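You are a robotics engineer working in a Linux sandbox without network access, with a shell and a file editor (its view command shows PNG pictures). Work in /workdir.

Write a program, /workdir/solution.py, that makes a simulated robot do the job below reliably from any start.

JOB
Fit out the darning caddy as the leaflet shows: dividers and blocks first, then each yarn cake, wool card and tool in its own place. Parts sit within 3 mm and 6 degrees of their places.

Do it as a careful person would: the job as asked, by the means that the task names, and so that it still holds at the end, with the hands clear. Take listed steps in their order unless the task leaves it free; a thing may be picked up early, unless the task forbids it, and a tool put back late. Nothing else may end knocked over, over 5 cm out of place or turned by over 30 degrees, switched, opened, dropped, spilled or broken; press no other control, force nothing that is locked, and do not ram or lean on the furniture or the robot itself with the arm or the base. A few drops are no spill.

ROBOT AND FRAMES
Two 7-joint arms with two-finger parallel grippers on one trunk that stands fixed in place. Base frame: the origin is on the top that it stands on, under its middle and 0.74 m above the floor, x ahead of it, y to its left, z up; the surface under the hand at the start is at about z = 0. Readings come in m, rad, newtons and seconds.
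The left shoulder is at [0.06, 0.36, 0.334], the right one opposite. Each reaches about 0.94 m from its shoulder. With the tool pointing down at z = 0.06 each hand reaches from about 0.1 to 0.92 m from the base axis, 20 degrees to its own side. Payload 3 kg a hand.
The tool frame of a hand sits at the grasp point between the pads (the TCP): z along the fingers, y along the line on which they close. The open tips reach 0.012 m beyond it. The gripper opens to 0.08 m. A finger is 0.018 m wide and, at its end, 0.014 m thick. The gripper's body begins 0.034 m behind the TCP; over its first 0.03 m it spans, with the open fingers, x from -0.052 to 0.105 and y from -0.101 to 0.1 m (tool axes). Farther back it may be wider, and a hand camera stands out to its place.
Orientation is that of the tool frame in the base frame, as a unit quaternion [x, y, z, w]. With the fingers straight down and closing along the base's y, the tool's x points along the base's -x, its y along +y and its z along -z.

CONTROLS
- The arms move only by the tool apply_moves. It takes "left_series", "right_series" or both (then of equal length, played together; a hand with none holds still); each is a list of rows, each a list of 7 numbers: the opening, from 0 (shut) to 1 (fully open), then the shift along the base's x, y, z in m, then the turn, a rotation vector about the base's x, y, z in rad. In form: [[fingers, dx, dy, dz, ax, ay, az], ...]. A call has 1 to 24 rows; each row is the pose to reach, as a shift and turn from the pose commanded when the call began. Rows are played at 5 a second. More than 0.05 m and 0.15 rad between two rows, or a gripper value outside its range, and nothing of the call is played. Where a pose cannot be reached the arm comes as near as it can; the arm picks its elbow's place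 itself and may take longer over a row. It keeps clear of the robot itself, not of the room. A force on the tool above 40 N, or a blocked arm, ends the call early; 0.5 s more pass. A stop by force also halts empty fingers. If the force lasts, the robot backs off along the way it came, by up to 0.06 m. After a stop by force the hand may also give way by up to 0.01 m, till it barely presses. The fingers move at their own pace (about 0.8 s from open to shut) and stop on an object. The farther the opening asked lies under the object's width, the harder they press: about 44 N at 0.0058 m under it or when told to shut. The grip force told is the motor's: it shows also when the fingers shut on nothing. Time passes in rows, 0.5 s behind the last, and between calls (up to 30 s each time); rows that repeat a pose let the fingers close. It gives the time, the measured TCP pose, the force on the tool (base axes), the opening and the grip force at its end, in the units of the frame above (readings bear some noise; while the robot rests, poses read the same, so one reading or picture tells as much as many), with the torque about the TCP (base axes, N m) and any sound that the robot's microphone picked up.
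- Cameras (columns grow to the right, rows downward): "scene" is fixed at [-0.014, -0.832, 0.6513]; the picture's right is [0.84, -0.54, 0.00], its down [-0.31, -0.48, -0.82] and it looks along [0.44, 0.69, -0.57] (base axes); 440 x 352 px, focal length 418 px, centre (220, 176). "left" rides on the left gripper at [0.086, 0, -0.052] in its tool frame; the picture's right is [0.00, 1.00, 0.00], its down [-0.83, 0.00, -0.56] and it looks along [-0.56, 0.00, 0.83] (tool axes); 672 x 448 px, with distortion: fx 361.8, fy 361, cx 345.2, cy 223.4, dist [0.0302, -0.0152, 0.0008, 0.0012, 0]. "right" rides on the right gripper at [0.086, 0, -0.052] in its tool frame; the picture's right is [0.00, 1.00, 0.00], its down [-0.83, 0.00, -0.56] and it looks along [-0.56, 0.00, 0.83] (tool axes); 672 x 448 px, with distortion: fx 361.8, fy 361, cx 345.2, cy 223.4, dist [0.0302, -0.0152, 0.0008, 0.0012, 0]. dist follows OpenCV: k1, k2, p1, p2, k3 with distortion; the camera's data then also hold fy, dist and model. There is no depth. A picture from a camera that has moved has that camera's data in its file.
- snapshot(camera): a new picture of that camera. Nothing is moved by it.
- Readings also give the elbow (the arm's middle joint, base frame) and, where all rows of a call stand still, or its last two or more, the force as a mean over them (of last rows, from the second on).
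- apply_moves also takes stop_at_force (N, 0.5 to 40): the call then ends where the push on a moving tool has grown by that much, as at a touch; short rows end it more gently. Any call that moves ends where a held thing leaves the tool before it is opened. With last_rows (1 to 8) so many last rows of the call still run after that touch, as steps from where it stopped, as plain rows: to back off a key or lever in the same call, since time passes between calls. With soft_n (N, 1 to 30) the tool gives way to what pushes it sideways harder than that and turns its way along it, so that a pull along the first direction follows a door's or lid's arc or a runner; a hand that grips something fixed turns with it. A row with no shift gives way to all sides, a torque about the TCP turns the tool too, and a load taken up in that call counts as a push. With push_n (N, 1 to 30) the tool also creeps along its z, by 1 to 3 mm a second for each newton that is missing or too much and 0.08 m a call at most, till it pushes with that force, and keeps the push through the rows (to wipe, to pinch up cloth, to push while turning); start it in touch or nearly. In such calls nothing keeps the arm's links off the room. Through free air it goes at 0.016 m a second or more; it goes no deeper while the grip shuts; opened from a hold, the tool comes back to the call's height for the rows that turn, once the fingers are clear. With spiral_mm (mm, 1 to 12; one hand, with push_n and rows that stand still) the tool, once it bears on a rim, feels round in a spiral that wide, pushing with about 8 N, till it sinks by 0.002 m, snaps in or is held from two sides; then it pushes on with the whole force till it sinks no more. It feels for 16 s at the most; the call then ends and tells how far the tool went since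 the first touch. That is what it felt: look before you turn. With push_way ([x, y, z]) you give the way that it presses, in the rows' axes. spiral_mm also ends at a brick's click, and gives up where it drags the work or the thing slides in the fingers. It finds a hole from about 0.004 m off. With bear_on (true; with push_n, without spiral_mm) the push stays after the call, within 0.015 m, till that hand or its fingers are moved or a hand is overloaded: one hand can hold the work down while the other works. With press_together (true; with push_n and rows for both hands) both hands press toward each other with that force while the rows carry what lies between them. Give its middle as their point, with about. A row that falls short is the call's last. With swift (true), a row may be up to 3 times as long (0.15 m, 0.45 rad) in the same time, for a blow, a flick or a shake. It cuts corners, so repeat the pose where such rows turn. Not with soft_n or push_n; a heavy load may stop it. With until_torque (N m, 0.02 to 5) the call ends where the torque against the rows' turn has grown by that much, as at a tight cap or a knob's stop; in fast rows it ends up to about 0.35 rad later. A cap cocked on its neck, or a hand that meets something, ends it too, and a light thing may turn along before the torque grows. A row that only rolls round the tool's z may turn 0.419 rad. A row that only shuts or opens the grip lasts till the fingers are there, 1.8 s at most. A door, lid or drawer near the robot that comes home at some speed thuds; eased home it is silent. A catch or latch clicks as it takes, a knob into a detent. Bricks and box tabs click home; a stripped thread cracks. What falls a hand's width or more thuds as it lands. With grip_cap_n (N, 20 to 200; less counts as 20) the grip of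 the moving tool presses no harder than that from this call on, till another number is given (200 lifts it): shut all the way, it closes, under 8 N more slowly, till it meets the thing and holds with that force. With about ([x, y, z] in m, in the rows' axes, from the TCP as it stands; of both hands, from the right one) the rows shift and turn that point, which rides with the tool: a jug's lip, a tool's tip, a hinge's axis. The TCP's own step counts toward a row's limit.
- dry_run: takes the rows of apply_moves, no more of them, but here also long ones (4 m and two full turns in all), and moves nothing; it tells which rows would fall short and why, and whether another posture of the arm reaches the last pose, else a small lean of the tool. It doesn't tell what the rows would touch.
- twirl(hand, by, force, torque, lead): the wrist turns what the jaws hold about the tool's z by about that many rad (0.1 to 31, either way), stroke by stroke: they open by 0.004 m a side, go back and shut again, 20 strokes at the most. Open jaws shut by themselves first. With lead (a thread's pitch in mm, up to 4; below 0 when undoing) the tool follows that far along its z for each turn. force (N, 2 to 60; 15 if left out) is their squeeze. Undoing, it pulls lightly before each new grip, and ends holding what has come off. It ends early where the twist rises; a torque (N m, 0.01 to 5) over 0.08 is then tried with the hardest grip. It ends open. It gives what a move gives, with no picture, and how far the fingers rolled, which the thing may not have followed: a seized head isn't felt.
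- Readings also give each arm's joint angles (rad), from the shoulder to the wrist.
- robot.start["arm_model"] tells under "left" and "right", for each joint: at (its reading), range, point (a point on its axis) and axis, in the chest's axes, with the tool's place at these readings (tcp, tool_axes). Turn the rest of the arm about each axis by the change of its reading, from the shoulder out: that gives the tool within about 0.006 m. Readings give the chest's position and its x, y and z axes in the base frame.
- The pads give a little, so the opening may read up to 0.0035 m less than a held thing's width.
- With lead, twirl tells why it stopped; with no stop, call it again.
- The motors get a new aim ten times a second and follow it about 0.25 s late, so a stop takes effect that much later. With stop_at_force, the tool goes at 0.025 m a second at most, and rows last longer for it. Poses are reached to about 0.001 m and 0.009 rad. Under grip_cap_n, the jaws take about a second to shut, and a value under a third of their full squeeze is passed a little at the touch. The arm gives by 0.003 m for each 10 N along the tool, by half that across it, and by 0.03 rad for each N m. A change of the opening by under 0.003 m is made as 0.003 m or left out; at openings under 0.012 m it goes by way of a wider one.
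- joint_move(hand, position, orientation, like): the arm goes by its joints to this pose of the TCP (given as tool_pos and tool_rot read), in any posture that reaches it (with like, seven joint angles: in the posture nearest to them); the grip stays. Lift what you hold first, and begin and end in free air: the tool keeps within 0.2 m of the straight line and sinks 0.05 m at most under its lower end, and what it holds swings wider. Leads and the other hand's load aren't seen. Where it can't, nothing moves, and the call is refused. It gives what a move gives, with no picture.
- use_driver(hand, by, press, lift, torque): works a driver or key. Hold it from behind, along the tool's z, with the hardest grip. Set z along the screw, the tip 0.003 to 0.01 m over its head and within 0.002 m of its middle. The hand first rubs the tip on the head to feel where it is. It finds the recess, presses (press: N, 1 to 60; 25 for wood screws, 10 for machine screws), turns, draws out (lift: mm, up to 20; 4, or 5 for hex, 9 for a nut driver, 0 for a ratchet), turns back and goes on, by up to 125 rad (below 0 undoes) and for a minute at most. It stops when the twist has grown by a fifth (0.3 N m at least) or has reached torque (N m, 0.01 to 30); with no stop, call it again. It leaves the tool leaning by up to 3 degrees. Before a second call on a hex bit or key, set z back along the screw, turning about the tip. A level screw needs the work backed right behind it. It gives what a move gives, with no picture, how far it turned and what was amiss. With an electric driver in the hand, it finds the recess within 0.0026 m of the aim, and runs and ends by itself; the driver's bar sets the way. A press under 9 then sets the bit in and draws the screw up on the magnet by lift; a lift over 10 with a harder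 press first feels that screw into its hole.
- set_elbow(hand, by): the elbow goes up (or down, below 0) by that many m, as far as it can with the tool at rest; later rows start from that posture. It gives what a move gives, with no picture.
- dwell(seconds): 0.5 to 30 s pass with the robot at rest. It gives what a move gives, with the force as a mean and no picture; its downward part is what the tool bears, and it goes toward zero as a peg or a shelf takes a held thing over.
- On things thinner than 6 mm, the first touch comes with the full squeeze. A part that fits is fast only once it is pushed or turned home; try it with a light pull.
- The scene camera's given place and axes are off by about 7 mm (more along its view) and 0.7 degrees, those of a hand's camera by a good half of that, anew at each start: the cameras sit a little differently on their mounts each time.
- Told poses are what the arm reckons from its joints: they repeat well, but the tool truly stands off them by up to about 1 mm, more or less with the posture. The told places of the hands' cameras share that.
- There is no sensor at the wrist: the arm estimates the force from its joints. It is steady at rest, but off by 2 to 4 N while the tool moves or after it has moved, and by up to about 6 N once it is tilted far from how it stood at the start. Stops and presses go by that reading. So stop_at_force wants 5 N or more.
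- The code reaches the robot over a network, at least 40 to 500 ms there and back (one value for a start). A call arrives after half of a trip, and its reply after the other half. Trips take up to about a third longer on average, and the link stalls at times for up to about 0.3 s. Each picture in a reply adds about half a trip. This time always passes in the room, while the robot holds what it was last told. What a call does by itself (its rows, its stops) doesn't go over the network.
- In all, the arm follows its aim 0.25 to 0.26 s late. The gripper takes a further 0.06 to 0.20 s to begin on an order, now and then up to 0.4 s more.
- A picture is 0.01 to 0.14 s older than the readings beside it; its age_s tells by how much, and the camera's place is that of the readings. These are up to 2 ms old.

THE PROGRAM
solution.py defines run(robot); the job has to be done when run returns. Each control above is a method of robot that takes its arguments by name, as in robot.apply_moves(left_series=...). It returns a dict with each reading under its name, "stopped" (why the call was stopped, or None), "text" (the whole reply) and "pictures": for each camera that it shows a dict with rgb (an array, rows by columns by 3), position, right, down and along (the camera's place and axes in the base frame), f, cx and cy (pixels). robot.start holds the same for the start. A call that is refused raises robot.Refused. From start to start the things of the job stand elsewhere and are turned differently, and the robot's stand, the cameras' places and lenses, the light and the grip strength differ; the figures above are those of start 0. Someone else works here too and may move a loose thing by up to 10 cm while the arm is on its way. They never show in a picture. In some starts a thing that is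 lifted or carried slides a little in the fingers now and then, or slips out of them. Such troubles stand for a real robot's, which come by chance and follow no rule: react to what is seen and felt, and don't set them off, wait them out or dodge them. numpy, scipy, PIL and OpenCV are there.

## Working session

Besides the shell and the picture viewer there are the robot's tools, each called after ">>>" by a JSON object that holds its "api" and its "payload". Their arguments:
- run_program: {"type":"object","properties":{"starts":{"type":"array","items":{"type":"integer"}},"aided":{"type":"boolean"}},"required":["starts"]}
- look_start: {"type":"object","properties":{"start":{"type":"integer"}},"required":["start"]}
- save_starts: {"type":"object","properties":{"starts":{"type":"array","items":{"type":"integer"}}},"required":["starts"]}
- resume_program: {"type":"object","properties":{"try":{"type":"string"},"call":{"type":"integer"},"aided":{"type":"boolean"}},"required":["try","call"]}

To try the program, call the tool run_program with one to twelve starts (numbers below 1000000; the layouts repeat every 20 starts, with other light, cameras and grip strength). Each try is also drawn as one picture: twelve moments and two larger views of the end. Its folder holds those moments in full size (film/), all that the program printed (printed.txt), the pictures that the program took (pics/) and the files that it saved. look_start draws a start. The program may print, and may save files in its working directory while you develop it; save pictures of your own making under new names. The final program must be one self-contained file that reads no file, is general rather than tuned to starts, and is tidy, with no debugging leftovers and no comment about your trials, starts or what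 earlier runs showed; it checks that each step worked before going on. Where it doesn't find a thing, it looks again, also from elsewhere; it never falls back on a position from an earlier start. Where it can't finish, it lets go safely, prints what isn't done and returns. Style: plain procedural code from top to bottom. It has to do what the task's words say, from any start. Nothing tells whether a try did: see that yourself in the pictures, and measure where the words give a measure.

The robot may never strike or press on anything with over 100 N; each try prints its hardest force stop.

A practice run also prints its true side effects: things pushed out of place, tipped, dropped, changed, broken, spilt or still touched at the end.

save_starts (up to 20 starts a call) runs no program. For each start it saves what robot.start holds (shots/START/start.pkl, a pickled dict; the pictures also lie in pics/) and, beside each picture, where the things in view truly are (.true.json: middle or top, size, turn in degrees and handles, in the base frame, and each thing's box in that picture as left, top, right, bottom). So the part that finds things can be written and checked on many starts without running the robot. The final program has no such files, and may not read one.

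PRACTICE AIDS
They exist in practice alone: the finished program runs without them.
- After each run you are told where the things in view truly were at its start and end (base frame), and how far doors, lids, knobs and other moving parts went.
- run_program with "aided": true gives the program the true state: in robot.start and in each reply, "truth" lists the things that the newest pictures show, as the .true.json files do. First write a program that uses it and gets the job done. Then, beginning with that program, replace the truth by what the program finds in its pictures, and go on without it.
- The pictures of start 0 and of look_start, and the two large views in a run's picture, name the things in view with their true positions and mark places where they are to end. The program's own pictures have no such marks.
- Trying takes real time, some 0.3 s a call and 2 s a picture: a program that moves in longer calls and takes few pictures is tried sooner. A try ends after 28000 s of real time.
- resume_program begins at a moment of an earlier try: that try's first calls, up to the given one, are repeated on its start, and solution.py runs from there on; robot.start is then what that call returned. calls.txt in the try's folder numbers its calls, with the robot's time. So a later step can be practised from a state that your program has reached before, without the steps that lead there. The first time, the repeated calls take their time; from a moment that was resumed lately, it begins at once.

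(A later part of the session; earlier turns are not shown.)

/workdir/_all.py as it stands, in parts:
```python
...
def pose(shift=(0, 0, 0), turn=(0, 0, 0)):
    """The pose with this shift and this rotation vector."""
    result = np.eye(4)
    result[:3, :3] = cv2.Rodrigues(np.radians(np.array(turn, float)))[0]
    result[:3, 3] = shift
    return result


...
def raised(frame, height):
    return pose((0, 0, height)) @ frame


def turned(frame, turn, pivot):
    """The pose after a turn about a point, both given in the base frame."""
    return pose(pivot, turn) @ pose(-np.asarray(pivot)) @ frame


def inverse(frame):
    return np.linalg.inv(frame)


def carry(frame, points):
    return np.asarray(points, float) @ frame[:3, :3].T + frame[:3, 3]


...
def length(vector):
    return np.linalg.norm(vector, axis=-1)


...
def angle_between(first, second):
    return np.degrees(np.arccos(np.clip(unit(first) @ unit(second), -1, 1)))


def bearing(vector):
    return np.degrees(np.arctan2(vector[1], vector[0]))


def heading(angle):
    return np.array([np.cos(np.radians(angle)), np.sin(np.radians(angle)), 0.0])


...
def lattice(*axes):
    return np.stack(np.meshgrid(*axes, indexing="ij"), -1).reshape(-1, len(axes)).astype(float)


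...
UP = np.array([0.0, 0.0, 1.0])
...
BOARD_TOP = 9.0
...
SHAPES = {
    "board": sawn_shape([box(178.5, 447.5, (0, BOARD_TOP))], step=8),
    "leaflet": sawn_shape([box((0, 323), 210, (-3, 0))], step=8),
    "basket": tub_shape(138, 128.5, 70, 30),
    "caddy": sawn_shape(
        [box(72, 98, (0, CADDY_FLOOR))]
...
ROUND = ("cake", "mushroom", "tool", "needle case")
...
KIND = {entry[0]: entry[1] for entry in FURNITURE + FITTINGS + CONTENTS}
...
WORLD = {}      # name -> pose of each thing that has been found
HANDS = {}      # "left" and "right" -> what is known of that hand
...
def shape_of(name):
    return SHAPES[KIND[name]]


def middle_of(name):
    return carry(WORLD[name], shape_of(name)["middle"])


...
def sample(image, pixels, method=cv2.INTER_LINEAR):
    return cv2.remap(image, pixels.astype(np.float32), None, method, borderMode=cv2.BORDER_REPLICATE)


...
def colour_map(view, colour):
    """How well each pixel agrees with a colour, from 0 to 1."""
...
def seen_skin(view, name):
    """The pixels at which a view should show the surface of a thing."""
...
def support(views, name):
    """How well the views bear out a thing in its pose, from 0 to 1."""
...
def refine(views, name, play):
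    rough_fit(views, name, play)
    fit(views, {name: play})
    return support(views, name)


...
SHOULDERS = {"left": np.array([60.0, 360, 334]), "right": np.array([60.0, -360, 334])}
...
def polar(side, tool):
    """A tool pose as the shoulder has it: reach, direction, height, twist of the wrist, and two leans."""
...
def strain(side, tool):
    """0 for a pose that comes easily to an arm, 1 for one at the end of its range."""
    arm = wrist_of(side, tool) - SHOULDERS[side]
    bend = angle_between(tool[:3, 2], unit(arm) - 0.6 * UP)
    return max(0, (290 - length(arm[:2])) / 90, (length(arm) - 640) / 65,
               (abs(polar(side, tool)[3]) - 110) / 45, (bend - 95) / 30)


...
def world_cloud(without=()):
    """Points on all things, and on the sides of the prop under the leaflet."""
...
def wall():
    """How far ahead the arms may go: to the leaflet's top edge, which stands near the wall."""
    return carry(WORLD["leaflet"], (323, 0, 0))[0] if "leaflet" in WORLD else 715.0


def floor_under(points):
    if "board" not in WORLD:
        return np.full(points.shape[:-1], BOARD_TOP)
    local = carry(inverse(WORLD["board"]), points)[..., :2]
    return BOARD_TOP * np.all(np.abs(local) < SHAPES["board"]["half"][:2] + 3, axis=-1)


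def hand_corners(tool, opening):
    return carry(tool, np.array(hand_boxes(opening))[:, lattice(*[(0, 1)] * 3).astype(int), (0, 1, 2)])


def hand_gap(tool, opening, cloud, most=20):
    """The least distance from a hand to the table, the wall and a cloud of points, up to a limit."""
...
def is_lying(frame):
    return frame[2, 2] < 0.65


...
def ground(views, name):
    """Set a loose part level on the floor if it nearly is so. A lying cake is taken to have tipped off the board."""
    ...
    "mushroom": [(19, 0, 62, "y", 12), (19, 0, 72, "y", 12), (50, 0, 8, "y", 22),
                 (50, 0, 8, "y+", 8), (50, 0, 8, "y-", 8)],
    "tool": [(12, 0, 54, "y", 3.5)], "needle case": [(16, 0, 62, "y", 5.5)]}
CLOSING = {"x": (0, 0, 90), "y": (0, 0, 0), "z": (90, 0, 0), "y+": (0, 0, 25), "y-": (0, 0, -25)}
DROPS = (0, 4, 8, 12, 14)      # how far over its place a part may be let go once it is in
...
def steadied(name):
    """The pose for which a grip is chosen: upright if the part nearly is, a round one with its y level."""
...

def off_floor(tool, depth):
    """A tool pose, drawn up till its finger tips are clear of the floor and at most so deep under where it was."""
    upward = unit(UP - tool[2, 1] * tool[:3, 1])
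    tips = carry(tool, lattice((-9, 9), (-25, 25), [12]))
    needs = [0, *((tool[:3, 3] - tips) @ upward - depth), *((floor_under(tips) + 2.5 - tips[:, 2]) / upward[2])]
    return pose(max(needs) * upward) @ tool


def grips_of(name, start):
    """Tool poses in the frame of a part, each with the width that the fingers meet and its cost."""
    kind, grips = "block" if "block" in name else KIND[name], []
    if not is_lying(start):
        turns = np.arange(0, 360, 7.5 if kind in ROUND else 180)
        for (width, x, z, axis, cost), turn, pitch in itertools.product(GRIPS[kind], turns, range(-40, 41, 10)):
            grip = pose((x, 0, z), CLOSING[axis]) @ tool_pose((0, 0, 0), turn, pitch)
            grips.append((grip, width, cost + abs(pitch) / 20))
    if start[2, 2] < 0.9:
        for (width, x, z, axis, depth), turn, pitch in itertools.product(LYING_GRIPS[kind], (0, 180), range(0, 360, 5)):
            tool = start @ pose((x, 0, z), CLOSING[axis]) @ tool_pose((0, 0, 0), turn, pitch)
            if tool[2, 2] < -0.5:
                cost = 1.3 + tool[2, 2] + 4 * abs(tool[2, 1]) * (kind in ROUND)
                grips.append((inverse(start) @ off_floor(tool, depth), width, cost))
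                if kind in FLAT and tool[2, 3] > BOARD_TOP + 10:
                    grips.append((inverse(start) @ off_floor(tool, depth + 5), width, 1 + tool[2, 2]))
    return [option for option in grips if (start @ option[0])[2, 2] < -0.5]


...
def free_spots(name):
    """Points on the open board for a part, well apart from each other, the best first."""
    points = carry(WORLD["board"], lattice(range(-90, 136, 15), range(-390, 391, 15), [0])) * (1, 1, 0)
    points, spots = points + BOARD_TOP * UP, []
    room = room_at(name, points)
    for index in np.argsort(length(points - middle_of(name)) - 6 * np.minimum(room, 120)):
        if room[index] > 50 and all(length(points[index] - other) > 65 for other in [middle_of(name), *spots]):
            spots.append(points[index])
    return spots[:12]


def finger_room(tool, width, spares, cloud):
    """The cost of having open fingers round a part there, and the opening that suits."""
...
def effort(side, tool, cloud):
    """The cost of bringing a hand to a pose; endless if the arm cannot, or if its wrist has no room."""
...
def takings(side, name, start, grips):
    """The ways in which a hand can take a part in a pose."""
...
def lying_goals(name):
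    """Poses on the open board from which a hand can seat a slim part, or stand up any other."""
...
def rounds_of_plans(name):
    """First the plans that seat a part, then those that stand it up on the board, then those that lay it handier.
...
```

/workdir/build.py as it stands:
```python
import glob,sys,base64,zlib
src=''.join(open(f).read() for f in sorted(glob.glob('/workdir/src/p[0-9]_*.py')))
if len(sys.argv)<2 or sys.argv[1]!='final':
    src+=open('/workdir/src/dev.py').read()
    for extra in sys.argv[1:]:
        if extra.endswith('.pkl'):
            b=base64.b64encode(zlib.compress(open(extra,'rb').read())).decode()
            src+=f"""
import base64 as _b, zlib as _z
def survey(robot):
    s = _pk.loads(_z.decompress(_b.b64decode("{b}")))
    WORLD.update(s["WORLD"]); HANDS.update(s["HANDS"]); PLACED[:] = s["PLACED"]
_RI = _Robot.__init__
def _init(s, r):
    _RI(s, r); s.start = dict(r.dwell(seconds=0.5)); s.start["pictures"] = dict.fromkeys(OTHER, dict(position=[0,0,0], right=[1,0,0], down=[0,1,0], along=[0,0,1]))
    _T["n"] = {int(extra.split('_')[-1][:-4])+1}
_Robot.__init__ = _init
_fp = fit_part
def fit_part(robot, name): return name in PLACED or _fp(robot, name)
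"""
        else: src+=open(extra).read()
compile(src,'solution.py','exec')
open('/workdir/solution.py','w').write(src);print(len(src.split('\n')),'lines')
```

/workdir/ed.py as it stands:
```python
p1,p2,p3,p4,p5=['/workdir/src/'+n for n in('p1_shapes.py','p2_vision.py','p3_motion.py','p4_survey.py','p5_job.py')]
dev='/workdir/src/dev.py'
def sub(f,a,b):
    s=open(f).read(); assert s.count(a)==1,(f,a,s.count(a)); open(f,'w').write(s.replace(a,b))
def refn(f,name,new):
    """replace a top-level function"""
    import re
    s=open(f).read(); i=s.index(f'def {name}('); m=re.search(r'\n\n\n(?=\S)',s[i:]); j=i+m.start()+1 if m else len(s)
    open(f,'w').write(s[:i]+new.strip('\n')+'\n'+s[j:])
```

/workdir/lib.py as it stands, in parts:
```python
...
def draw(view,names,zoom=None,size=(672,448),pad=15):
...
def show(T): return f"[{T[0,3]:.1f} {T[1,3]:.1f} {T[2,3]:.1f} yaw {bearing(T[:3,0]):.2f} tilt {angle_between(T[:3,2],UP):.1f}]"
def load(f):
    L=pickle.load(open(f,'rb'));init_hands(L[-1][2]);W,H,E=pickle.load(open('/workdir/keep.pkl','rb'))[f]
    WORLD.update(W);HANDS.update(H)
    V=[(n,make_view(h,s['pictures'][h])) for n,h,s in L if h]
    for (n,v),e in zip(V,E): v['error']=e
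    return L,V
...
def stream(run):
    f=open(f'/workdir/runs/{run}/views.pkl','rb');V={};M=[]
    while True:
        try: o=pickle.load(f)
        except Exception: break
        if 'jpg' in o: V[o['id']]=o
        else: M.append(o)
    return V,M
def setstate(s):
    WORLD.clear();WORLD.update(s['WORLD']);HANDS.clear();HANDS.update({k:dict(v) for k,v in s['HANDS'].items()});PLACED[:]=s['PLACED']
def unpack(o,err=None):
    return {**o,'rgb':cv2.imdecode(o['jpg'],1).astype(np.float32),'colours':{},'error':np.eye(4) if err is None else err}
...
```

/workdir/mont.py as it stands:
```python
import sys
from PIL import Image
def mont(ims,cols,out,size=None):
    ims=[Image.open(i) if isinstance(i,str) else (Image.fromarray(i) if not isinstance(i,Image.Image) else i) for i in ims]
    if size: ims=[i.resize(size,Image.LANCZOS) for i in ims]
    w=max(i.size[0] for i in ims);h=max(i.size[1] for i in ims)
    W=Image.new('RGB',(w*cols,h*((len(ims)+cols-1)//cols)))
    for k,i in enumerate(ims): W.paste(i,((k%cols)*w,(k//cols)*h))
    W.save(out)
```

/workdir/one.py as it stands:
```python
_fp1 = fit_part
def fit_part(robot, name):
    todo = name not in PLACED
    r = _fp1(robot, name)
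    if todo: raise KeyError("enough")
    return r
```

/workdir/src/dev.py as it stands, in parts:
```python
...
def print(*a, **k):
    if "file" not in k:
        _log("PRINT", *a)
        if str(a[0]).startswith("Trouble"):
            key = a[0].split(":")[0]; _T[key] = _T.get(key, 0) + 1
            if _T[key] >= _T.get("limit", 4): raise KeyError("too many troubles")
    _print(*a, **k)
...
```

```bash
cd /workdir && grep -v "  find\|joints\|meas v\|caddy check\|reply" runs/040_start163/trace.txt | cut -c1-230 | head -24; cat > t12.py <<'E'
from lib import *
fs=sorted(glob.glob('runs/035_start142/state_*.pkl'),key=lambda f:int(f.split('_')[-1][:-4]));print(fs)
s=pickle.load(open(fs[-1],'rb'));setstate(s);name='right short divider'
print({k:show(v) for k,v in WORLD.items() if k in (name,'board','tool stand','mushroom','caddy')})
st=steadied(name);cloud=world_cloud([name])
for g,w,c in grips_of(name,st):
    t=st@g
    if strain('right',t)<1.6: print(w,c,np.round(polar('right',t)),round(strain('right',t),2),round(effort('right',t,cloud),1),finger_room(t,w,(24,14,7),cloud))
E
python3 t12.py | head -40; grep "PLAN right\|dry_run" runs/035_start142/trace.txt | cut -c1-260 | head -12
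```

```text
[426 0s] PART mushroom
[426 0s] PRINT Trouble with the mushroom: neither hand can take the mushroom as it lies.
[458 1062s] NOTE confirm mushroom True [698.0, -297.0, 21.0] tilt 104 
[458 1062s] NOTE again mushroom True [698.0, -297.0, 21.0] tilt 104 
[458 1062s] PRINT Trouble with the mushroom: neither hand can take the mushroom as it lies.
[490 1166s] NOTE confirm mushroom True [698.0, -298.0, 20.0] tilt 102 
[490 1166s] NOTE again mushroom True [698.0, -298.0, 20.0] tilt 102 
[490 1166s] PRINT Trouble with the mushroom: neither hand can take the mushroom as it lies.
[522 1270s] NOTE confirm mushroom True [698.0, -297.0, 21.0] tilt 103 
[522 1270s] NOTE again mushroom True [698.0, -297.0, 21.0] tilt 103 
[522 1270s] PRINT Trouble with the mushroom: neither hand can take the mushroom as it lies.
[522 1270s] Traceback (most recent call last):
  File "solution.py", line 2005, in fit_part
    move_part(robot, name)
    ~~~~~~~~~^^^^^^^^^^^^^
  File "solution.py", line 1950, in move_part
    MISSES.append(choose_plan(robot, name))
                  ~~~~~~~~~~~^^^^^^^^^^^^^
  File "solution.py", line 2064, in g
    r = f(*a, **k)
  File "solution.py", line 1679, in choose_plan
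    raise RuntimeError(f"neither hand can take the {name} as it lies")
RuntimeError: neither hand can take the mushroom as it lies

['runs/035_start142/state_57.pkl', 'runs/035_start142/state_108.pkl', 'runs/035_start142/state_166.pkl', 'runs/035_start142/state_205.pkl', 'runs/035_start142/state_264.pkl', 'runs/035_start142/state_312.pkl', 'runs/035_start142/state_346.pkl', 'runs/035_start142/state_418.pkl', 'runs/035_start142/state_489.pkl', 'runs/035_start142/state_560.pkl']
{'board': '[332.8 -30.1 0.2 yaw -0.10 tilt 0.1]', 'tool stand': '[293.6 -270.6 10.4 yaw -0.04 tilt 0.0]', 'mushroom': '[380.5 -438.8 9.0 yaw -0.78 tilt 0.0]', 'caddy': '[302.4 -30.4 8.0 yaw -0.00 tilt 0.3]', 'right short divider': '[240.6 -420.0 9.0 yaw -0.04 tilt 0.0]'}
4 1.0 [190. -18.  50. -27.  -0.  20.] 1.27 inf (inf, None)
4 1.5 [190. -18.  50. -27.  -0.  30.] 0.85 3.2 (inf, None)
4 2.0 [190. -18.  50. -27.   0.  40.] 0.43 0.7 (inf, None)
4 2.0 [190. -18.  50. 153.  -0. -40.] 0.96 4.6 (inf, None)
4 1.5 [190. -18.  50. 153.  -0. -30.] 0.96 4.6 (inf, None)
4 1.0 [190. -18.  50. 153.  -0. -20.] 1.27 inf (inf, None)
4 0.5 [207. -17.  41. -28.   0.  10.] 1.51 inf (inf, None)
4 1.0 [207. -17.  41. -28.  -0.  20.] 1.09 5.4 (inf, None)
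4 1.5 [207. -17.  41. -28.  -0.  30.] 0.66 1.5 (inf, None)
4 2.0 [207. -17.  41. -28.   0.  40.] 0.24 0.4 (inf, None)
4 2.0 [207. -17.  41. 152.  -0. -40.] 0.93 4.3 (inf, None)
4 1.5 [207. -17.  41. 152.  -0. -30.] 0.93 4.3 (inf, None)
4 1.0 [207. -17.  41. 152.  -0. -20.] 1.09 5.7 (inf, None)
4 0.5 [207. -17.  41. 152.  -0. -10.] 1.51 inf (inf, None)
4 1.0 [174. -20.  41. -25.  -0.  20.] 1.46 inf (np.float64(0.0), 28.0)
4 1.5 [174. -20.  41. -25.  -0.  30.] 1.03 4.9 (inf, None)
4 2.0 [174. -20.  41. -25.   0.  40.] 0.62 1.1 (inf, None)
4 2.0 [174. -20.  41. 155.  -0. -40.] 1.0 4.9 (inf, None)
4 1.5 [174. -20.  41. 155.  -0. -30.] 1.03 5.2 (inf, None)
4 1.0 [174. -20.  41. 155.  -0. -20.] 1.46 inf (np.float64(0.0), 28.0)
25 3.0 [190. -18.  56.  63.  -0. -40.] 1.14 inf (np.float64(0.0), 49.0)
25 2.5 [190. -18.  56.  63.   0. -30.] 1.43 inf (np.float64(0.0), 49.0)
25 2.5 [ 190.  -18.   56. -117.   -0.   30.] 1.43 inf (np.float64(0.0), 49.0)
25 3.0 [ 190.  -18.   56. -117.   -0.   40.] 1.14 inf (np.float64(0.0), 49.0)
[207 424s] PLAN right short divider [249.0 259.2 12.8 yaw 89.7 tilt 0.3] right cost 1.8 open 28.0 rel 18.0 drop 0 final True grip [-17.0, 0.0, 32.0] pitch 0 take [631.0, 73.0, 45.0, -28.0, 0.0, -0.0] leave [396.0, 49.0, 49.0, 86.0, 0.0, -0.0]
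[268 609s] PLAN right short divider [297.1 116.0 11.1 yaw 146.1 tilt 90.0] right cost 6.9 open 49.0 rel 39.0 drop 0 final False grip [-0.0, 12.5, 42.0] pitch 90 take [573.0, 63.0, 24.0, -52.0, -0.0, 0.0] leave [511.0, 70.0, 24.0, 125.0, -0.0, -0.0]
[289 656s]   reply dry_run left hand would fall short: row 20, 21, 22, 23, 24 (row 20: the arm would meet the other arm; short by 0.017 m and 0.017 rad; no clear posture reaches the last pose from here)
[290 656s]   reply dry_run left hand would fall short: row 19, 20, 21, 22, 23, 24 (row 19: the arm would meet the other arm; short by 0.004 m and 0.0 rad; no clear posture reaches the last pose from here)
[291 656s]   reply dry_run left hand would fall short: row 19, 20, 21, 22, 23, 24 (row 19: the arm would meet the other arm; short by 0.016 m and 0.0 rad; no clear posture reaches the last pose from here)
[292 656s]   reply dry_run left hand would fall short: row 22, 23, 24 (row 22: the arm would meet the other arm; short by 0.037 m and 0.035 rad; no clear posture reaches the last pose from here; it does with the tool turned by [0.0, 0.524, 0.0] rad about the b
[293 656s]   reply dry_run left hand would fall short: row 22, 23, 24 (row 22: the arm would meet the other arm; short by 0.02 m and 0.017 rad; no clear posture reaches the last pose from here; it does with the tool turned by [-0.14, 0.506, 0.0] rad about the 
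[294 656s]   reply dry_run left hand would fall short: row 22, 23, 24 (row 22: the arm would meet the other arm; short by 0.035 m and 0.052 rad; no clear posture reaches the last pose from here)
[295 656s]   reply dry_run left hand would fall short: row 18, 19, 20, 21, 22, 23, 24 (row 18: the arm would meet the other arm; short by 0.003 m and 0.0 rad; no clear posture reaches the last pose from here)
[296 656s]   reply dry_run left hand would fall short: row 21, 22, 23, 24 (row 21: the arm would meet the other arm; short by 0.006 m and 0.0 rad; no clear posture reaches the last pose from here; it does with the tool turned by [-0.262, 0.454, 0.0] rad about 
[297 656s]   reply dry_run left hand would fall short: row 16, 17, 18, 19, 20, 21, 22 (row 16: the arm would meet the other arm; short by 0.007 m and 0.017 rad; no clear posture reaches the last pose from here)
[298 656s]   reply dry_run left hand would fall short: row 16, 17, 18, 19, 20, 21, 22 (row 16: the arm would meet the other arm; short by 0.003 m and 0.017 rad; no clear posture reaches the last pose from here)
```

```bash
cd /workdir && python3 - <<'E'
from ed import *
sub(p5,'''    points, spots = points + BOARD_TOP * UP, []
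''','''    handy = np.all([length((points - shoulder)[:, :2]) > 250 for shoulder in SHOULDERS.values()], axis=0)
    points, spots = points[handy] + BOARD_TOP * UP, []
''')
E
cat > t11.py <<'E'
from lib import *
s=pickle.load(open('runs/036_start163/state_425.pkl','rb'));setstate(s)
name='mushroom';st=steadied(name)
T=sorted([t for s in HANDS for t in takings(s,name,st,grips_of(name,st))],key=lambda t:t['cost'])
G=lying_goals(name);print(len(T),len(G));cloud=world_cloud([name])
print(show(st),st[:3,:3].round(2),G[0][0][:3,:3].round(2))
for t in T[:2]:
  for g,c in G[:8]:
    tool=g@t['grip'];print(show(g),np.round(polar(t['side'],tool)),effort(t['side'],tool,cloud),hand_gap(tool,54,cloud),hand_gap(tool,54,cloud[:0]))
E
python3 t11.py
```

```text
26 60
[688.3 -258.1 29.2 yaw -76.23 tilt 102.8] [[ 0.05 -0.97  0.23]
 [-0.22 -0.24 -0.95]
 [ 0.98 -0.   -0.22]] [[ 0.1  -0.87  0.49]
 [-0.18 -0.5  -0.85]
 [ 0.98  0.   -0.21]]
[379.5 -285.2 35.1 yaw -60.00 tilt 102.0] [329.  12.  37.  57. -24.   2.] inf 0.06588346775687626 0.06588346775687626
[505.7 103.0 35.1 yaw 90.00 tilt 102.0] [649.  46.  37. 173. -24.   2.] inf -10.110082387852344 0.06588346775687626
[440.2 269.7 35.1 yaw -30.00 tilt 102.0] [734.  58.  37.  41. -24.   2.] 1.1596302271465073 -5.151063196891414 0.06588346775687626
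[490.9 365.2 35.1 yaw -90.00 tilt 102.0] [836.  59.  37. -20. -24.   2.] inf 0.06588346775687626 0.06588346775687626
[470.4 359.7 35.1 yaw -60.00 tilt 102.0] [823.  60.  37.   9. -24.   2.] 3.632187583108917 0.06588346775687626 0.06588346775687626
[450.0 444.1 35.1 yaw 0.00 tilt 102.0] [896.  64.  37.  65. -24.   2.] inf 0.06588346775687626 0.06588346775687626
[359.7 234.2 35.1 yaw 0.00 tilt 102.0] [667.  63.  37.  66. -24.   2.] 1.096365559211545 -12.953767952490466 0.06588346775687626
[446.0 425.3 35.1 yaw -90.00 tilt 102.0] [867.  64.  37. -25. -24.   2.] inf 0.06588346775687626 0.06588346775687626
[379.5 -285.2 35.1 yaw -60.00 tilt 102.0] [329.  12.  38.  56. -24.   6.] inf 0.08158360878251969 0.08158360878251969
[505.7 103.0 35.1 yaw 90.00 tilt 102.0] [649.  46.  38. 172. -24.   6.] inf -9.721274106890291 0.08158360878251969
[440.2 269.7 35.1 yaw -30.00 tilt 102.0] [734.  58.  38.  40. -24.   6.] 1.1559709602429904 -3.0593697773591657 0.08158360878251969
[490.9 365.2 35.1 yaw -90.00 tilt 102.0] [836.  59.  38. -21. -24.   6.] inf 0.08158360878251969 0.08158360878251969
[470.4 359.7 35.1 yaw -60.00 tilt 102.0] [823.  60.  38.   8. -24.   6.] 4.885050919623821 0.08158360878251969 0.08158360878251969
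[450.0 444.1 35.1 yaw 0.00 tilt 102.0] [895.  64.  38.  64. -24.   6.] inf 0.08158360878251969 0.08158360878251969
[359.7 234.2 35.1 yaw 0.00 tilt 102.0] [667.  63.  38.  65. -24.   6.] 1.0924951713311664 -12.951592922515843 0.08158360878251969
[446.0 425.3 35.1 yaw -90.00 tilt 102.0] [867.  64.  38. -26. -24.   6.] inf 0.08158360878251969 0.08158360878251969
```

```bash
cd /workdir && python3 - <<'E'
from ed import *
sub(p5,'def off_floor(tool, depth):','def off_floor(tool, width, depth):')
sub(p5,'lattice((-9, 9), (-25, 25), [12]))','lattice((-9, 9), (-width / 2 - 18, width / 2 + 18), [12]))')
sub(p5,'off_floor(tool, depth), width, cost','off_floor(tool, width, depth), width, cost')
sub(p5,'off_floor(tool, depth + 5)','off_floor(tool, width, depth + 5)')
sub(p5,'"y+": (0, 0, 25), "y-": (0, 0, -25)','"y+": (0, 0, 22), "y-": (0, 0, -22)')
sub(p5,'(50, 0, 8, "y+", 8), (50, 0, 8, "y-", 8)','(50, 0, 8, "y+", 22), (50, 0, 8, "y-", 22)')
E
cat > t11.py <<'E'
from lib import *
s=pickle.load(open('runs/036_start163/state_425.pkl','rb'));setstate(s)
name='mushroom';print(show(WORLD[name]))
t=time.time()
for r in rounds_of_plans(name):
    print(len(r),round(time.time()-t))
    for p in r[:3]: print('  ',p['side'],round(p['cost'],1),p['width'],p['opening'],polar(p['side'],p['start']@p['grip']),show(p['goal']),p['grip'][:3,3])
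E
python3 t11.py;python3 build.py runs/036_start163/state_425.pkl one.py
```

```text
[688.3 -258.1 29.2 yaw 103.50 tilt 102.8]
0 8
0 61
2151 lines
```

>>> {"api": "resume_program", "payload": {"try": "036_start163", "call": 425}}

```text
start 163: the program ran to its end; ended at 1268 s after 97 calls; force stops 0; side effects: none; picture: runs/041_start163/film.png
truly, at the start (base frame, m): long divider middle [0.378, 0.36, 0.039], turned -90.0 degrees; short divider middle [0.34, 0.36, 0.038], turned -90.0 degrees; short divider middle [0.302, 0.36, 0.038], turned -90.0 degrees; yarn cake middle [0.555, 0.321, 0.033], turned 91.0 degrees; yarn cake middle [0.551, 0.444, 0.033], turned 167.0 degrees; yarn cake middle [0.473, 0.22, 0.033], turned 91.0 degrees; slotted block middle [0.511, 0.102, 0.031], turned 164.0 degrees; drilled block middle [0.489, 0.012, 0.031], turned 21.0 degrees; small darning mushroom middle [0.642, -0.204, 0.017], turned 68.0 degrees; darning wool card middle [0.473, -0.251, 0.044], turned -90.0 degrees; darning wool card middle [0.473, -0.119, 0.044], turned -90.0 degrees; darning wool card middle [0.473, -0.185, 0.044], turned -90.0 degrees; short loom pick middle [0.345, -0.236, 0.058], turned -90.0 degrees; short crochet hook middle [0.345, -0.104, 0.058], turned -90.0 degrees; latch hook middle [0.345, -0.192, 0.058], turned -90.0 degrees; needle case middle [0.345, -0.148, 0.05], turned -90.0 degrees
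truly, at the end (base frame, m): long divider middle [0.355, 0.07, 0.043], turned -90.0 degrees; short divider middle [0.355, 0.1, 0.042], turned -180.0 degrees; short divider middle [0.355, 0.04, 0.042], turned 0.0 degrees; yarn cake middle [0.387, 0.13, 0.041], turned -6.0 degrees; yarn cake middle [0.387, 0.069, 0.041], turned -170.0 degrees; yarn cake middle [0.387, 0.01, 0.041], turned 120.0 degrees; slotted block middle [0.323, 0.129, 0.039], turned -90.0 degrees; drilled block middle [0.323, 0.009, 0.039], turned -90.0 degrees; small darning mushroom middle [0.699, -0.298, 0.017], turned -161.0 degrees; darning wool card middle [0.473, -0.251, 0.044], turned -90.0 degrees; darning wool card middle [0.473, -0.119, 0.044], turned -90.0 degrees; darning wool card middle [0.473, -0.185, 0.044], turned -90.0 degrees; short loom pick middle [0.345, -0.236, 0.058], turned -90.0 degrees; short crochet hook middle [0.345, -0.104, 0.058], turned -90.0 degrees; latch hook middle [0.345, -0.192, 0.058], turned -90.0 degrees; needle case middle [0.345, -0.148, 0.05], turned -90.0 degrees
Trouble with the mushroom: neither hand can take the mushroom as it lies.
Trouble with the mushroom: neither hand can take the mushroom as it lies.
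Trouble with the mushroom: neither hand can take the mushroom as it lies.
ble with the {name}: {error}.")
    ~~~~~^^^^^^^^^^^^^^^^^^^^^^^^^^^^^^^^^^^^^^
  File "solution.py", line 2107, in print
    if _T[key] >= _T.get("limit", 4): raise KeyError("too many troubles")
                                      ^^^^^^^^^^^^^^^^^^^^^^^^^^^^^^^^^^^
KeyError: 'too many troubles'
```

```bash
cd /workdir && grep -v "  find\|joints\|meas v\|caddy check\|reply" runs/041_start163/trace.txt | cut -c1-230 | head -24
```

```text
[426 0s] PART mushroom
[426 0s] PRINT Trouble with the mushroom: neither hand can take the mushroom as it lies.
[458 1060s] NOTE confirm mushroom True [698.0, -298.0, 20.0] tilt 104 
[458 1060s] NOTE again mushroom True [698.0, -298.0, 20.0] tilt 104 
[458 1060s] PRINT Trouble with the mushroom: neither hand can take the mushroom as it lies.
[490 1163s] NOTE confirm mushroom True [698.0, -298.0, 20.0] tilt 103 
[490 1163s] NOTE again mushroom True [698.0, -298.0, 20.0] tilt 103 
[490 1163s] PRINT Trouble with the mushroom: neither hand can take the mushroom as it lies.
[522 1267s] NOTE confirm mushroom True [698.0, -297.0, 20.0] tilt 105 
[522 1267s] NOTE again mushroom True [698.0, -297.0, 20.0] tilt 105 
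[522 1267s] PRINT Trouble with the mushroom: neither hand can take the mushroom as it lies.
[522 1267s] Traceback (most recent call last):
  File "solution.py", line 2006, in fit_part
    move_part(robot, name)
    ~~~~~~~~~^^^^^^^^^^^^^
  File "solution.py", line 1951, in move_part
    MISSES.append(choose_plan(robot, name))
                  ~~~~~~~~~~~^^^^^^^^^^^^^
  File "solution.py", line 2065, in g
    r = f(*a, **k)
  File "solution.py", line 1680, in choose_plan
    raise RuntimeError(f"neither hand can take the {name} as it lies")
RuntimeError: neither hand can take the mushroom as it lies
```

```bash
cd /workdir && cat > t13.py <<'E'
from lib import *
s=pickle.load(open('runs/036_start163/state_425.pkl','rb'));setstate(s)
name='mushroom';st=steadied(name);cloud=world_cloud([name]);own=carry(st,shape_of(name)['cloud'])
for g,w,c in grips_of(name,st):
    t=st@g
    if w==50 and abs(t[2,1])>0.3 and t[2,2]<-0.9: print(np.round(polar('right',t)),round(effort('right',t,cloud),1),round(hand_gap(t,57,own),1),round(hand_gap(t,57,cloud),1),hand_corners(t,57)[...,0].max().round(1),hand_corners(t,57)[...,2].min().round(1),wall())
E
python3 t13.py
```

```text
[636.   9.  31.  48. -22. -13.] 0.1 2.7 2.7 775.4 2.7 765.6807036736375
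[636.   9.  31.  47. -22.  -8.] 0.1 2.7 2.7 774.4 2.7 765.6807036736375
[636.   9.  30.  46. -21.  -4.] 0.1 2.7 2.7 773.5 2.7 765.6807036736375
[636.   9.  30.  45. -21.   1.] 0.1 2.7 2.7 772.6 2.7 765.6807036736375
[636.   9.  30.  44. -21.   6.] 0.1 2.7 2.7 771.3 2.7 765.6807036736375
[636.   9.  31.  43. -22.  11.] 0.1 2.7 2.7 770.2 2.7 765.6807036736375
[ 636.    9.   31. -137.   22.  -11.] 1.2 2.7 2.7 770.2 2.7 765.6807036736375
[ 636.    9.   30. -136.   21.   -6.] 1.2 2.7 2.7 771.3 2.7 765.6807036736375
[ 636.    9.   30. -135.   21.   -1.] 1.2 2.7 2.7 772.6 2.7 765.6807036736375
[ 636.    9.   30. -134.   21.    4.] 1.1 2.7 2.7 773.5 2.7 765.6807036736375
[ 636.    9.   31. -133.   22.    8.] 1.1 2.7 2.7 774.4 2.7 765.6807036736375
[ 636.    9.   31. -132.   22.   13.] 1.1 2.7 2.7 775.4 2.7 765.6807036736375
[639.   9.  31.  53.  22. -13.] inf -79.8 -79.8 867.5 2.7 765.6807036736375
[638.   9.  31.  54.  22.  -8.] inf -75.8 -75.8 863.5 2.7 765.6807036736375
[638.   9.  30.  55.  21.  -4.] 0.1 -70.8 -70.8 858.5 2.7 765.6807036736375
[638.   9.  30.  56.  21.   1.] 0.1 -65.0 -65.0 852.7 2.7 765.6807036736375
[638.   9.  30.  57.  21.   6.] 0.1 -58.8 -58.8 846.4 2.7 765.6807036736375
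[638.   9.  31.  57.  22.  11.] 0.1 -51.7 -51.7 839.4 2.7 765.6807036736375
[ 638.    9.   31. -123.  -22.  -11.] 0.7 -51.7 -51.7 839.4 2.7 765.6807036736375
[ 638.    9.   30. -123.  -21.   -6.] 0.8 -58.8 -58.8 846.4 2.7 765.6807036736375
[ 638.    9.   30. -124.  -21.   -1.] 0.8 -65.0 -65.0 852.7 2.7 765.6807036736375
[ 638.    9.   30. -125.  -21.    4.] 0.8 -70.8 -70.8 858.5 2.7 765.6807036736375
[ 638.    9.   31. -126.  -22.    8.] inf -75.8 -75.8 863.5 2.7 765.6807036736375
[ 639.    9.   31. -127.  -22.   13.] inf -79.8 -79.8 867.5 2.7 765.6807036736375
```

```bash
cd /workdir && python3 - <<'E'
from ed import *
refn(p4,'ground','''def ground(views, name):
    """Put a loose part on the floor, and level, if it nearly is so. A lying cake has tipped off the board."""
    frame, middle, score = WORLD[name], middle_of(name), support(views, name)
    axes = [UP] if KIND[name] in ROUND else [*np.eye(3), *-np.eye(3)]
    top = frame[:3, :3] @ max(axes, key=lambda axis: frame[2, :3] @ axis)
    level = angle_between(top, UP) < 7
    settled = turned(frame, level * np.degrees(np.cross(top, UP)), middle)
    points = carry(settled, shape_of(name)["cloud"])
    gap = np.min(points[:, 2] - floor_under(middle if level else points))
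    if abs(gap) < 5:
        WORLD[name] = raised(settled, -gap)
        if refine(views, name, (2, 2, 0.2, 0.2, 0.2, 3)) < score - (0.15 if level else 0.05):
            WORLD[name] = frame
    if KIND[name] == "cake" and is_lying(frame) and "board" in WORLD:
        outward = (carry(inverse(WORLD["board"]), middle) / SHAPES["board"]["half"])[:2] ** 5
        if frame[:2, 2] @ outward < 0:
            WORLD[name] = turned(WORLD[name], 180 * WORLD[name][:3, 0], middle_of(name))
''')
E
cat > t13.py <<'E'
from lib import *
V,M=stream('036_start163')
s=pickle.load(open('runs/036_start163/state_425.pkl','rb'));setstate(s)
name='mushroom';v=unpack(V[122]);print(v['call'],show(WORLD[name]),support([v],name))
ground([v],name);print(show(WORLD[name]),support([v],name),middle_of(name))
s['WORLD'][name]=WORLD[name];pickle.dump(s,open('v/state_425.pkl','wb'))
t=time.time()
for r in rounds_of_plans(name):
    print(len(r),round(time.time()-t))
    for p in r[:3]: print('  ',p['side'],round(p['cost'],1),p['width'],p['opening'],polar(p['side'],p['start']@p['grip']),show(p['goal']),p['grip'][:3,3])
E
python3 t13.py
```

```text
425 [688.3 -258.1 29.2 yaw 103.50 tilt 102.8] 0.37661544238312206
[690.9 -257.7 26.1 yaw 103.07 tilt 102.8] 0.8014998093855624 [ 700.52 -297.47   16.85]
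0 9
364 60
   right 5.9 50 64.0 [637.62   8.52  29.9   45.67 -21.44  -3.56] [464.5 69.1 35.1 yaw 0.00 tilt 102.0] [5.35 2.16 6.59]
   right 6.0 50 64.0 [637.38   8.52  30.52  46.62 -21.51  -8.33] [464.5 69.1 35.1 yaw 0.00 tilt 102.0] [5.96 2.41 6.43]
   right 6.0 50 64.0 [637.49   8.52  30.23  43.77 -21.47   5.96] [464.5 69.1 35.1 yaw 0.00 tilt 102.0] [5.67 2.29 6.51]
```

```bash
cd /workdir && python3 build.py v/state_425.pkl one.py
```

```text
2153 lines
```

>>> {"api": "resume_program", "payload": {"try": "036_start163", "call": 425}}

```text
start 163: the program ran to its end; ended at 1238 s after 110 calls; force stops 0; side effects: none; picture: runs/042_start163/film.png
truly, at the start (base frame, m): long divider middle [0.378, 0.36, 0.039], turned -90.0 degrees; short divider middle [0.34, 0.36, 0.038], turned -90.0 degrees; short divider middle [0.302, 0.36, 0.038], turned -90.0 degrees; yarn cake middle [0.555, 0.321, 0.033], turned 91.0 degrees; yarn cake middle [0.551, 0.444, 0.033], turned 167.0 degrees; yarn cake middle [0.473, 0.22, 0.033], turned 91.0 degrees; slotted block middle [0.511, 0.102, 0.031], turned 164.0 degrees; drilled block middle [0.489, 0.012, 0.031], turned 21.0 degrees; small darning mushroom middle [0.642, -0.204, 0.017], turned 68.0 degrees; darning wool card middle [0.473, -0.251, 0.044], turned -90.0 degrees; darning wool card middle [0.473, -0.119, 0.044], turned -90.0 degrees; darning wool card middle [0.473, -0.185, 0.044], turned -90.0 degrees; short loom pick middle [0.345, -0.236, 0.058], turned -90.0 degrees; short crochet hook middle [0.345, -0.104, 0.058], turned -90.0 degrees; latch hook middle [0.345, -0.192, 0.058], turned -90.0 degrees; needle case middle [0.345, -0.148, 0.05], turned -90.0 degrees
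truly, at the end (base frame, m): long divider middle [0.355, 0.07, 0.043], turned -90.0 degrees; short divider middle [0.355, 0.1, 0.042], turned -180.0 degrees; short divider middle [0.355, 0.04, 0.042], turned 0.0 degrees; yarn cake middle [0.387, 0.13, 0.041], turned -6.0 degrees; yarn cake middle [0.387, 0.069, 0.041], turned -170.0 degrees; yarn cake middle [0.387, 0.01, 0.041], turned 120.0 degrees; slotted block middle [0.323, 0.129, 0.039], turned -90.0 degrees; drilled block middle [0.323, 0.009, 0.039], turned -90.0 degrees; small darning mushroom middle [0.323, 0.071, 0.059], turned 40.0 degrees; darning wool card middle [0.473, -0.251, 0.044], turned -90.0 degrees; darning wool card middle [0.473, -0.119, 0.044], turned -90.0 degrees; darning wool card middle [0.473, -0.185, 0.044], turned -90.0 degrees; short crochet hook middle [0.345, -0.104, 0.058], turned -90.0 degrees; needle case middle [0.345, -0.148, 0.05], turned -90.0 degrees; darning caddy middle [0.355, 0.07, 0.028], turned -90.0 degrees; black project board middle [0.385, 0.07, 0.005], turned -90.0 degrees
on.py", line 2036, in run
    fit_all(robot)
    ~~~~~~~^^^^^^^
  File "solution.py", line 2023, in fit_all
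    fit_part(robot, name)
    ~~~~~~~~^^^^^^^^^^^^^
  File "solution.py", line 2151, in fit_part
    if todo: raise KeyError("enough")
             ^^^^^^^^^^^^^^^^^^^^^^^^
KeyError: 'enough'
```

```bash
cd /workdir && grep -v "  find\|joints\|meas v\|caddy check\|reply" runs/042_start163/trace.txt | cut -c1-230 | head -24
```

```text
[426 0s] PART mushroom
[428 0s] PLAN mushroom [690.9 -257.7 26.1 yaw 103.1 tilt 102.8] right cost 5.9 open 64.0 rel 64.0 drop 0 final False grip [5.4, 2.2, 6.6] pitch 100 take [638.0, 9.0, 30.0, 46.0, -21.0, -4.0] leave [593.0, 46.0, 39.0, 85.0, -22.0, 
[431 994s]   still mushroom True [690.7 -256.5 25.5 yaw 106.6 tilt 101.0] v0 s=0.60
[434 1001s]   shut 48.4 [0.2, -1.7, 0.9]
[435 1003s]   took op 48.4
[439 1012s]   grasp v1 s=0.59 moved [-1.3, -2.4, 1.7] [0.2, 0.6, 0.3]
[465 1065s] NOTE confirm mushroom True [504.0, 67.0, 27.0] tilt 96 
[467 1065s] PLAN mushroom [462.5 66.4 31.1 yaw -20.7 tilt 95.5] left cost 2.3 open 43.0 rel 33.0 drop 0 final False grip [2.9, 0.0, 71.7] pitch 65 take [557.0, -32.0, 27.0, 77.0, 0.0, 31.0] leave [469.0, 1.0, 83.0, -16.0, -0.0, -5
[471 1106s]   still mushroom True [462.4 67.2 32.8 yaw -8.0 tilt 98.2] v5 s=0.68
[474 1112s]   shut 18.5 [1.3, 2.1, -1.7]
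[475 1115s]   took op 18.5
[479 1126s]   grasp v6 s=0.27 moved [1.7, -1.7, 1.0] [-0.4, -0.4, 0.6]
[498 1163s] NOTE confirm mushroom True [521.0, 388.0, 51.0] tilt 0 
[500 1163s] PLAN mushroom [520.8 387.9 9.0 yaw -1.9 tilt 0.0] left cost 0.2 open 43.0 rel 33.0 drop 0 final True grip [0.0, 0.0, 66.0] pitch 0 take [462.0, 3.0, 75.0, 2.0, 0.0, -0.0] leave [392.0, -48.0, 85.0, -82.0, 0.0, -0.0]
[503 1181s]   still mushroom True [520.8 388.4 9.1 yaw -2.3 tilt 0.2] v10 s=0.67
[506 1187s]   shut 18.6 [-0.7, 0.5, 0.6]
[507 1190s]   took op 18.599999999999998
[507 1190s]   rim 21
[517 1211s]   watcher [417.0, -92.0, 235.0] [38.0, 0.0, -25.0]
[519 1211s]   grasp v13 s=0.69 moved [1.0, 0.9, 1.7] [0.3, -0.8, -0.2]
[529 1230s]   sunk True 0 1.7 F [-0.6, 1.0, 2.1]
[535 1237s] DONE mushroom cpu 139
[535 1237s] Traceback (most recent call last):
  File "solution.py", line 2114, in run
```

```bash
cd /workdir && cat > t13.py <<'E'
from lib import *
V,M=stream('042_start163')
s=pickle.load(open('runs/042_start163/state_465.pkl','rb'));setstate(s)
name='mushroom';vs=[unpack(V[i]) for i in (2,3,4)];print(show(WORLD[name]),support(vs,name))
ims=[draw(v,[name],[name],size=(420,300)) for v in vs]
f=WORLD[name];t=np.radians(102.5);top=f[:3,:3]@(np.cos(t)*UP+np.sin(t)*heading(bearing(f[2,:2])))
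g=turned(f,np.degrees(np.cross(top,UP)),middle_of(name));g=raised(g,9-carry(g,shape_of(name)['cloud'])[:,2].min());WORLD[name]=g
print(refine(vs,name,(2,2,0.2,0.2,0.2,3)),show(WORLD[name]),middle_of(name))
ims+=[draw(v,[name],[name],size=(420,300)) for v in vs]
mont(ims,3,'v/a.png',(420,300))
E
python3 t13.py
```

```text
[462.5 66.4 31.1 yaw -20.71 tilt 95.5] 0.8309909999472919
0.7869994204343441 [465.3 66.8 35.3 yaw -9.94 tilt 102.5] [506.26  66.57  26.15]
```

View /workdir/v/a.png

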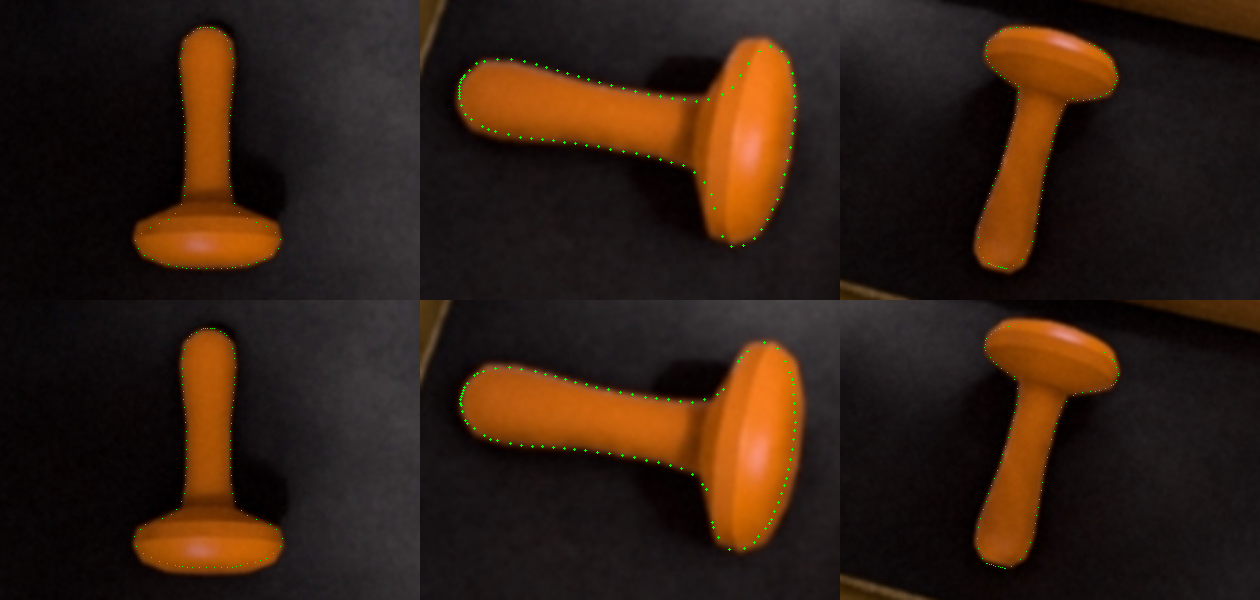

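```bash
cd /workdir && cat > t13.py <<'E'
from lib import *
V,M=stream('036_start166');setstate(next(m for m in M if m['tag']=='survey'))
name='mushroom';WORLD[name]=pose((297,-543,0));vs=[unpack(V[i]) for i in (3,22,23,24)]
print([support([v],name) for v in vs]);print(refine(vs[1:],name,(2,2,1,1,1,1)),show(WORLD[name]))
ims=[draw(v,[name],[name],size=(420,300),pad=40) for v in vs]
for v in vs:
    w={**v,'rgb':np.dstack([colour_map(v,'orange')*255]*3)};ims.append(draw(w,[name],[name],size=(420,300),pad=40))
    px=seen_skin(v,name);c=sample(v['rgb'],px[None])[0]*HANDS[v['side']]['gains']/255
    print(np.percentile(cv2.cvtColor(c[None].astype(np.float32),cv2.COLOR_RGB2HSV)[0],[10,50,90],axis=0).T.round(2).tolist(),HANDS[v['side']]['gains'])
mont(ims,4,'v/a.png',(420,300))
E
python3 t13.py
```

```text
[np.float64(0.17288637624959466), np.float64(0.12561751403612612), np.float64(0.16329947943064238), np.float64(0.18378535620626305)]
0.3353552537362128 [301.1 -541.3 -0.2 yaw -0.01 tilt 0.6]
[[26.89, 30.26, 35.7], [0.47, 0.92, 0.98], [0.36, 0.68, 0.89]] [0.92 1.   1.1 ]
[[27.85, 30.12, 34.57], [0.44, 0.93, 0.98], [0.52, 0.83, 0.92]] [0.92 1.   1.1 ]
[[28.38, 29.99, 34.21], [0.45, 0.93, 0.97], [0.48, 0.71, 0.9]] [0.92 1.   1.1 ]
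[[28.16, 29.91, 31.39], [0.79, 0.9, 0.96], [0.66, 0.91, 0.92]] [0.92 1.   1.1 ]
```

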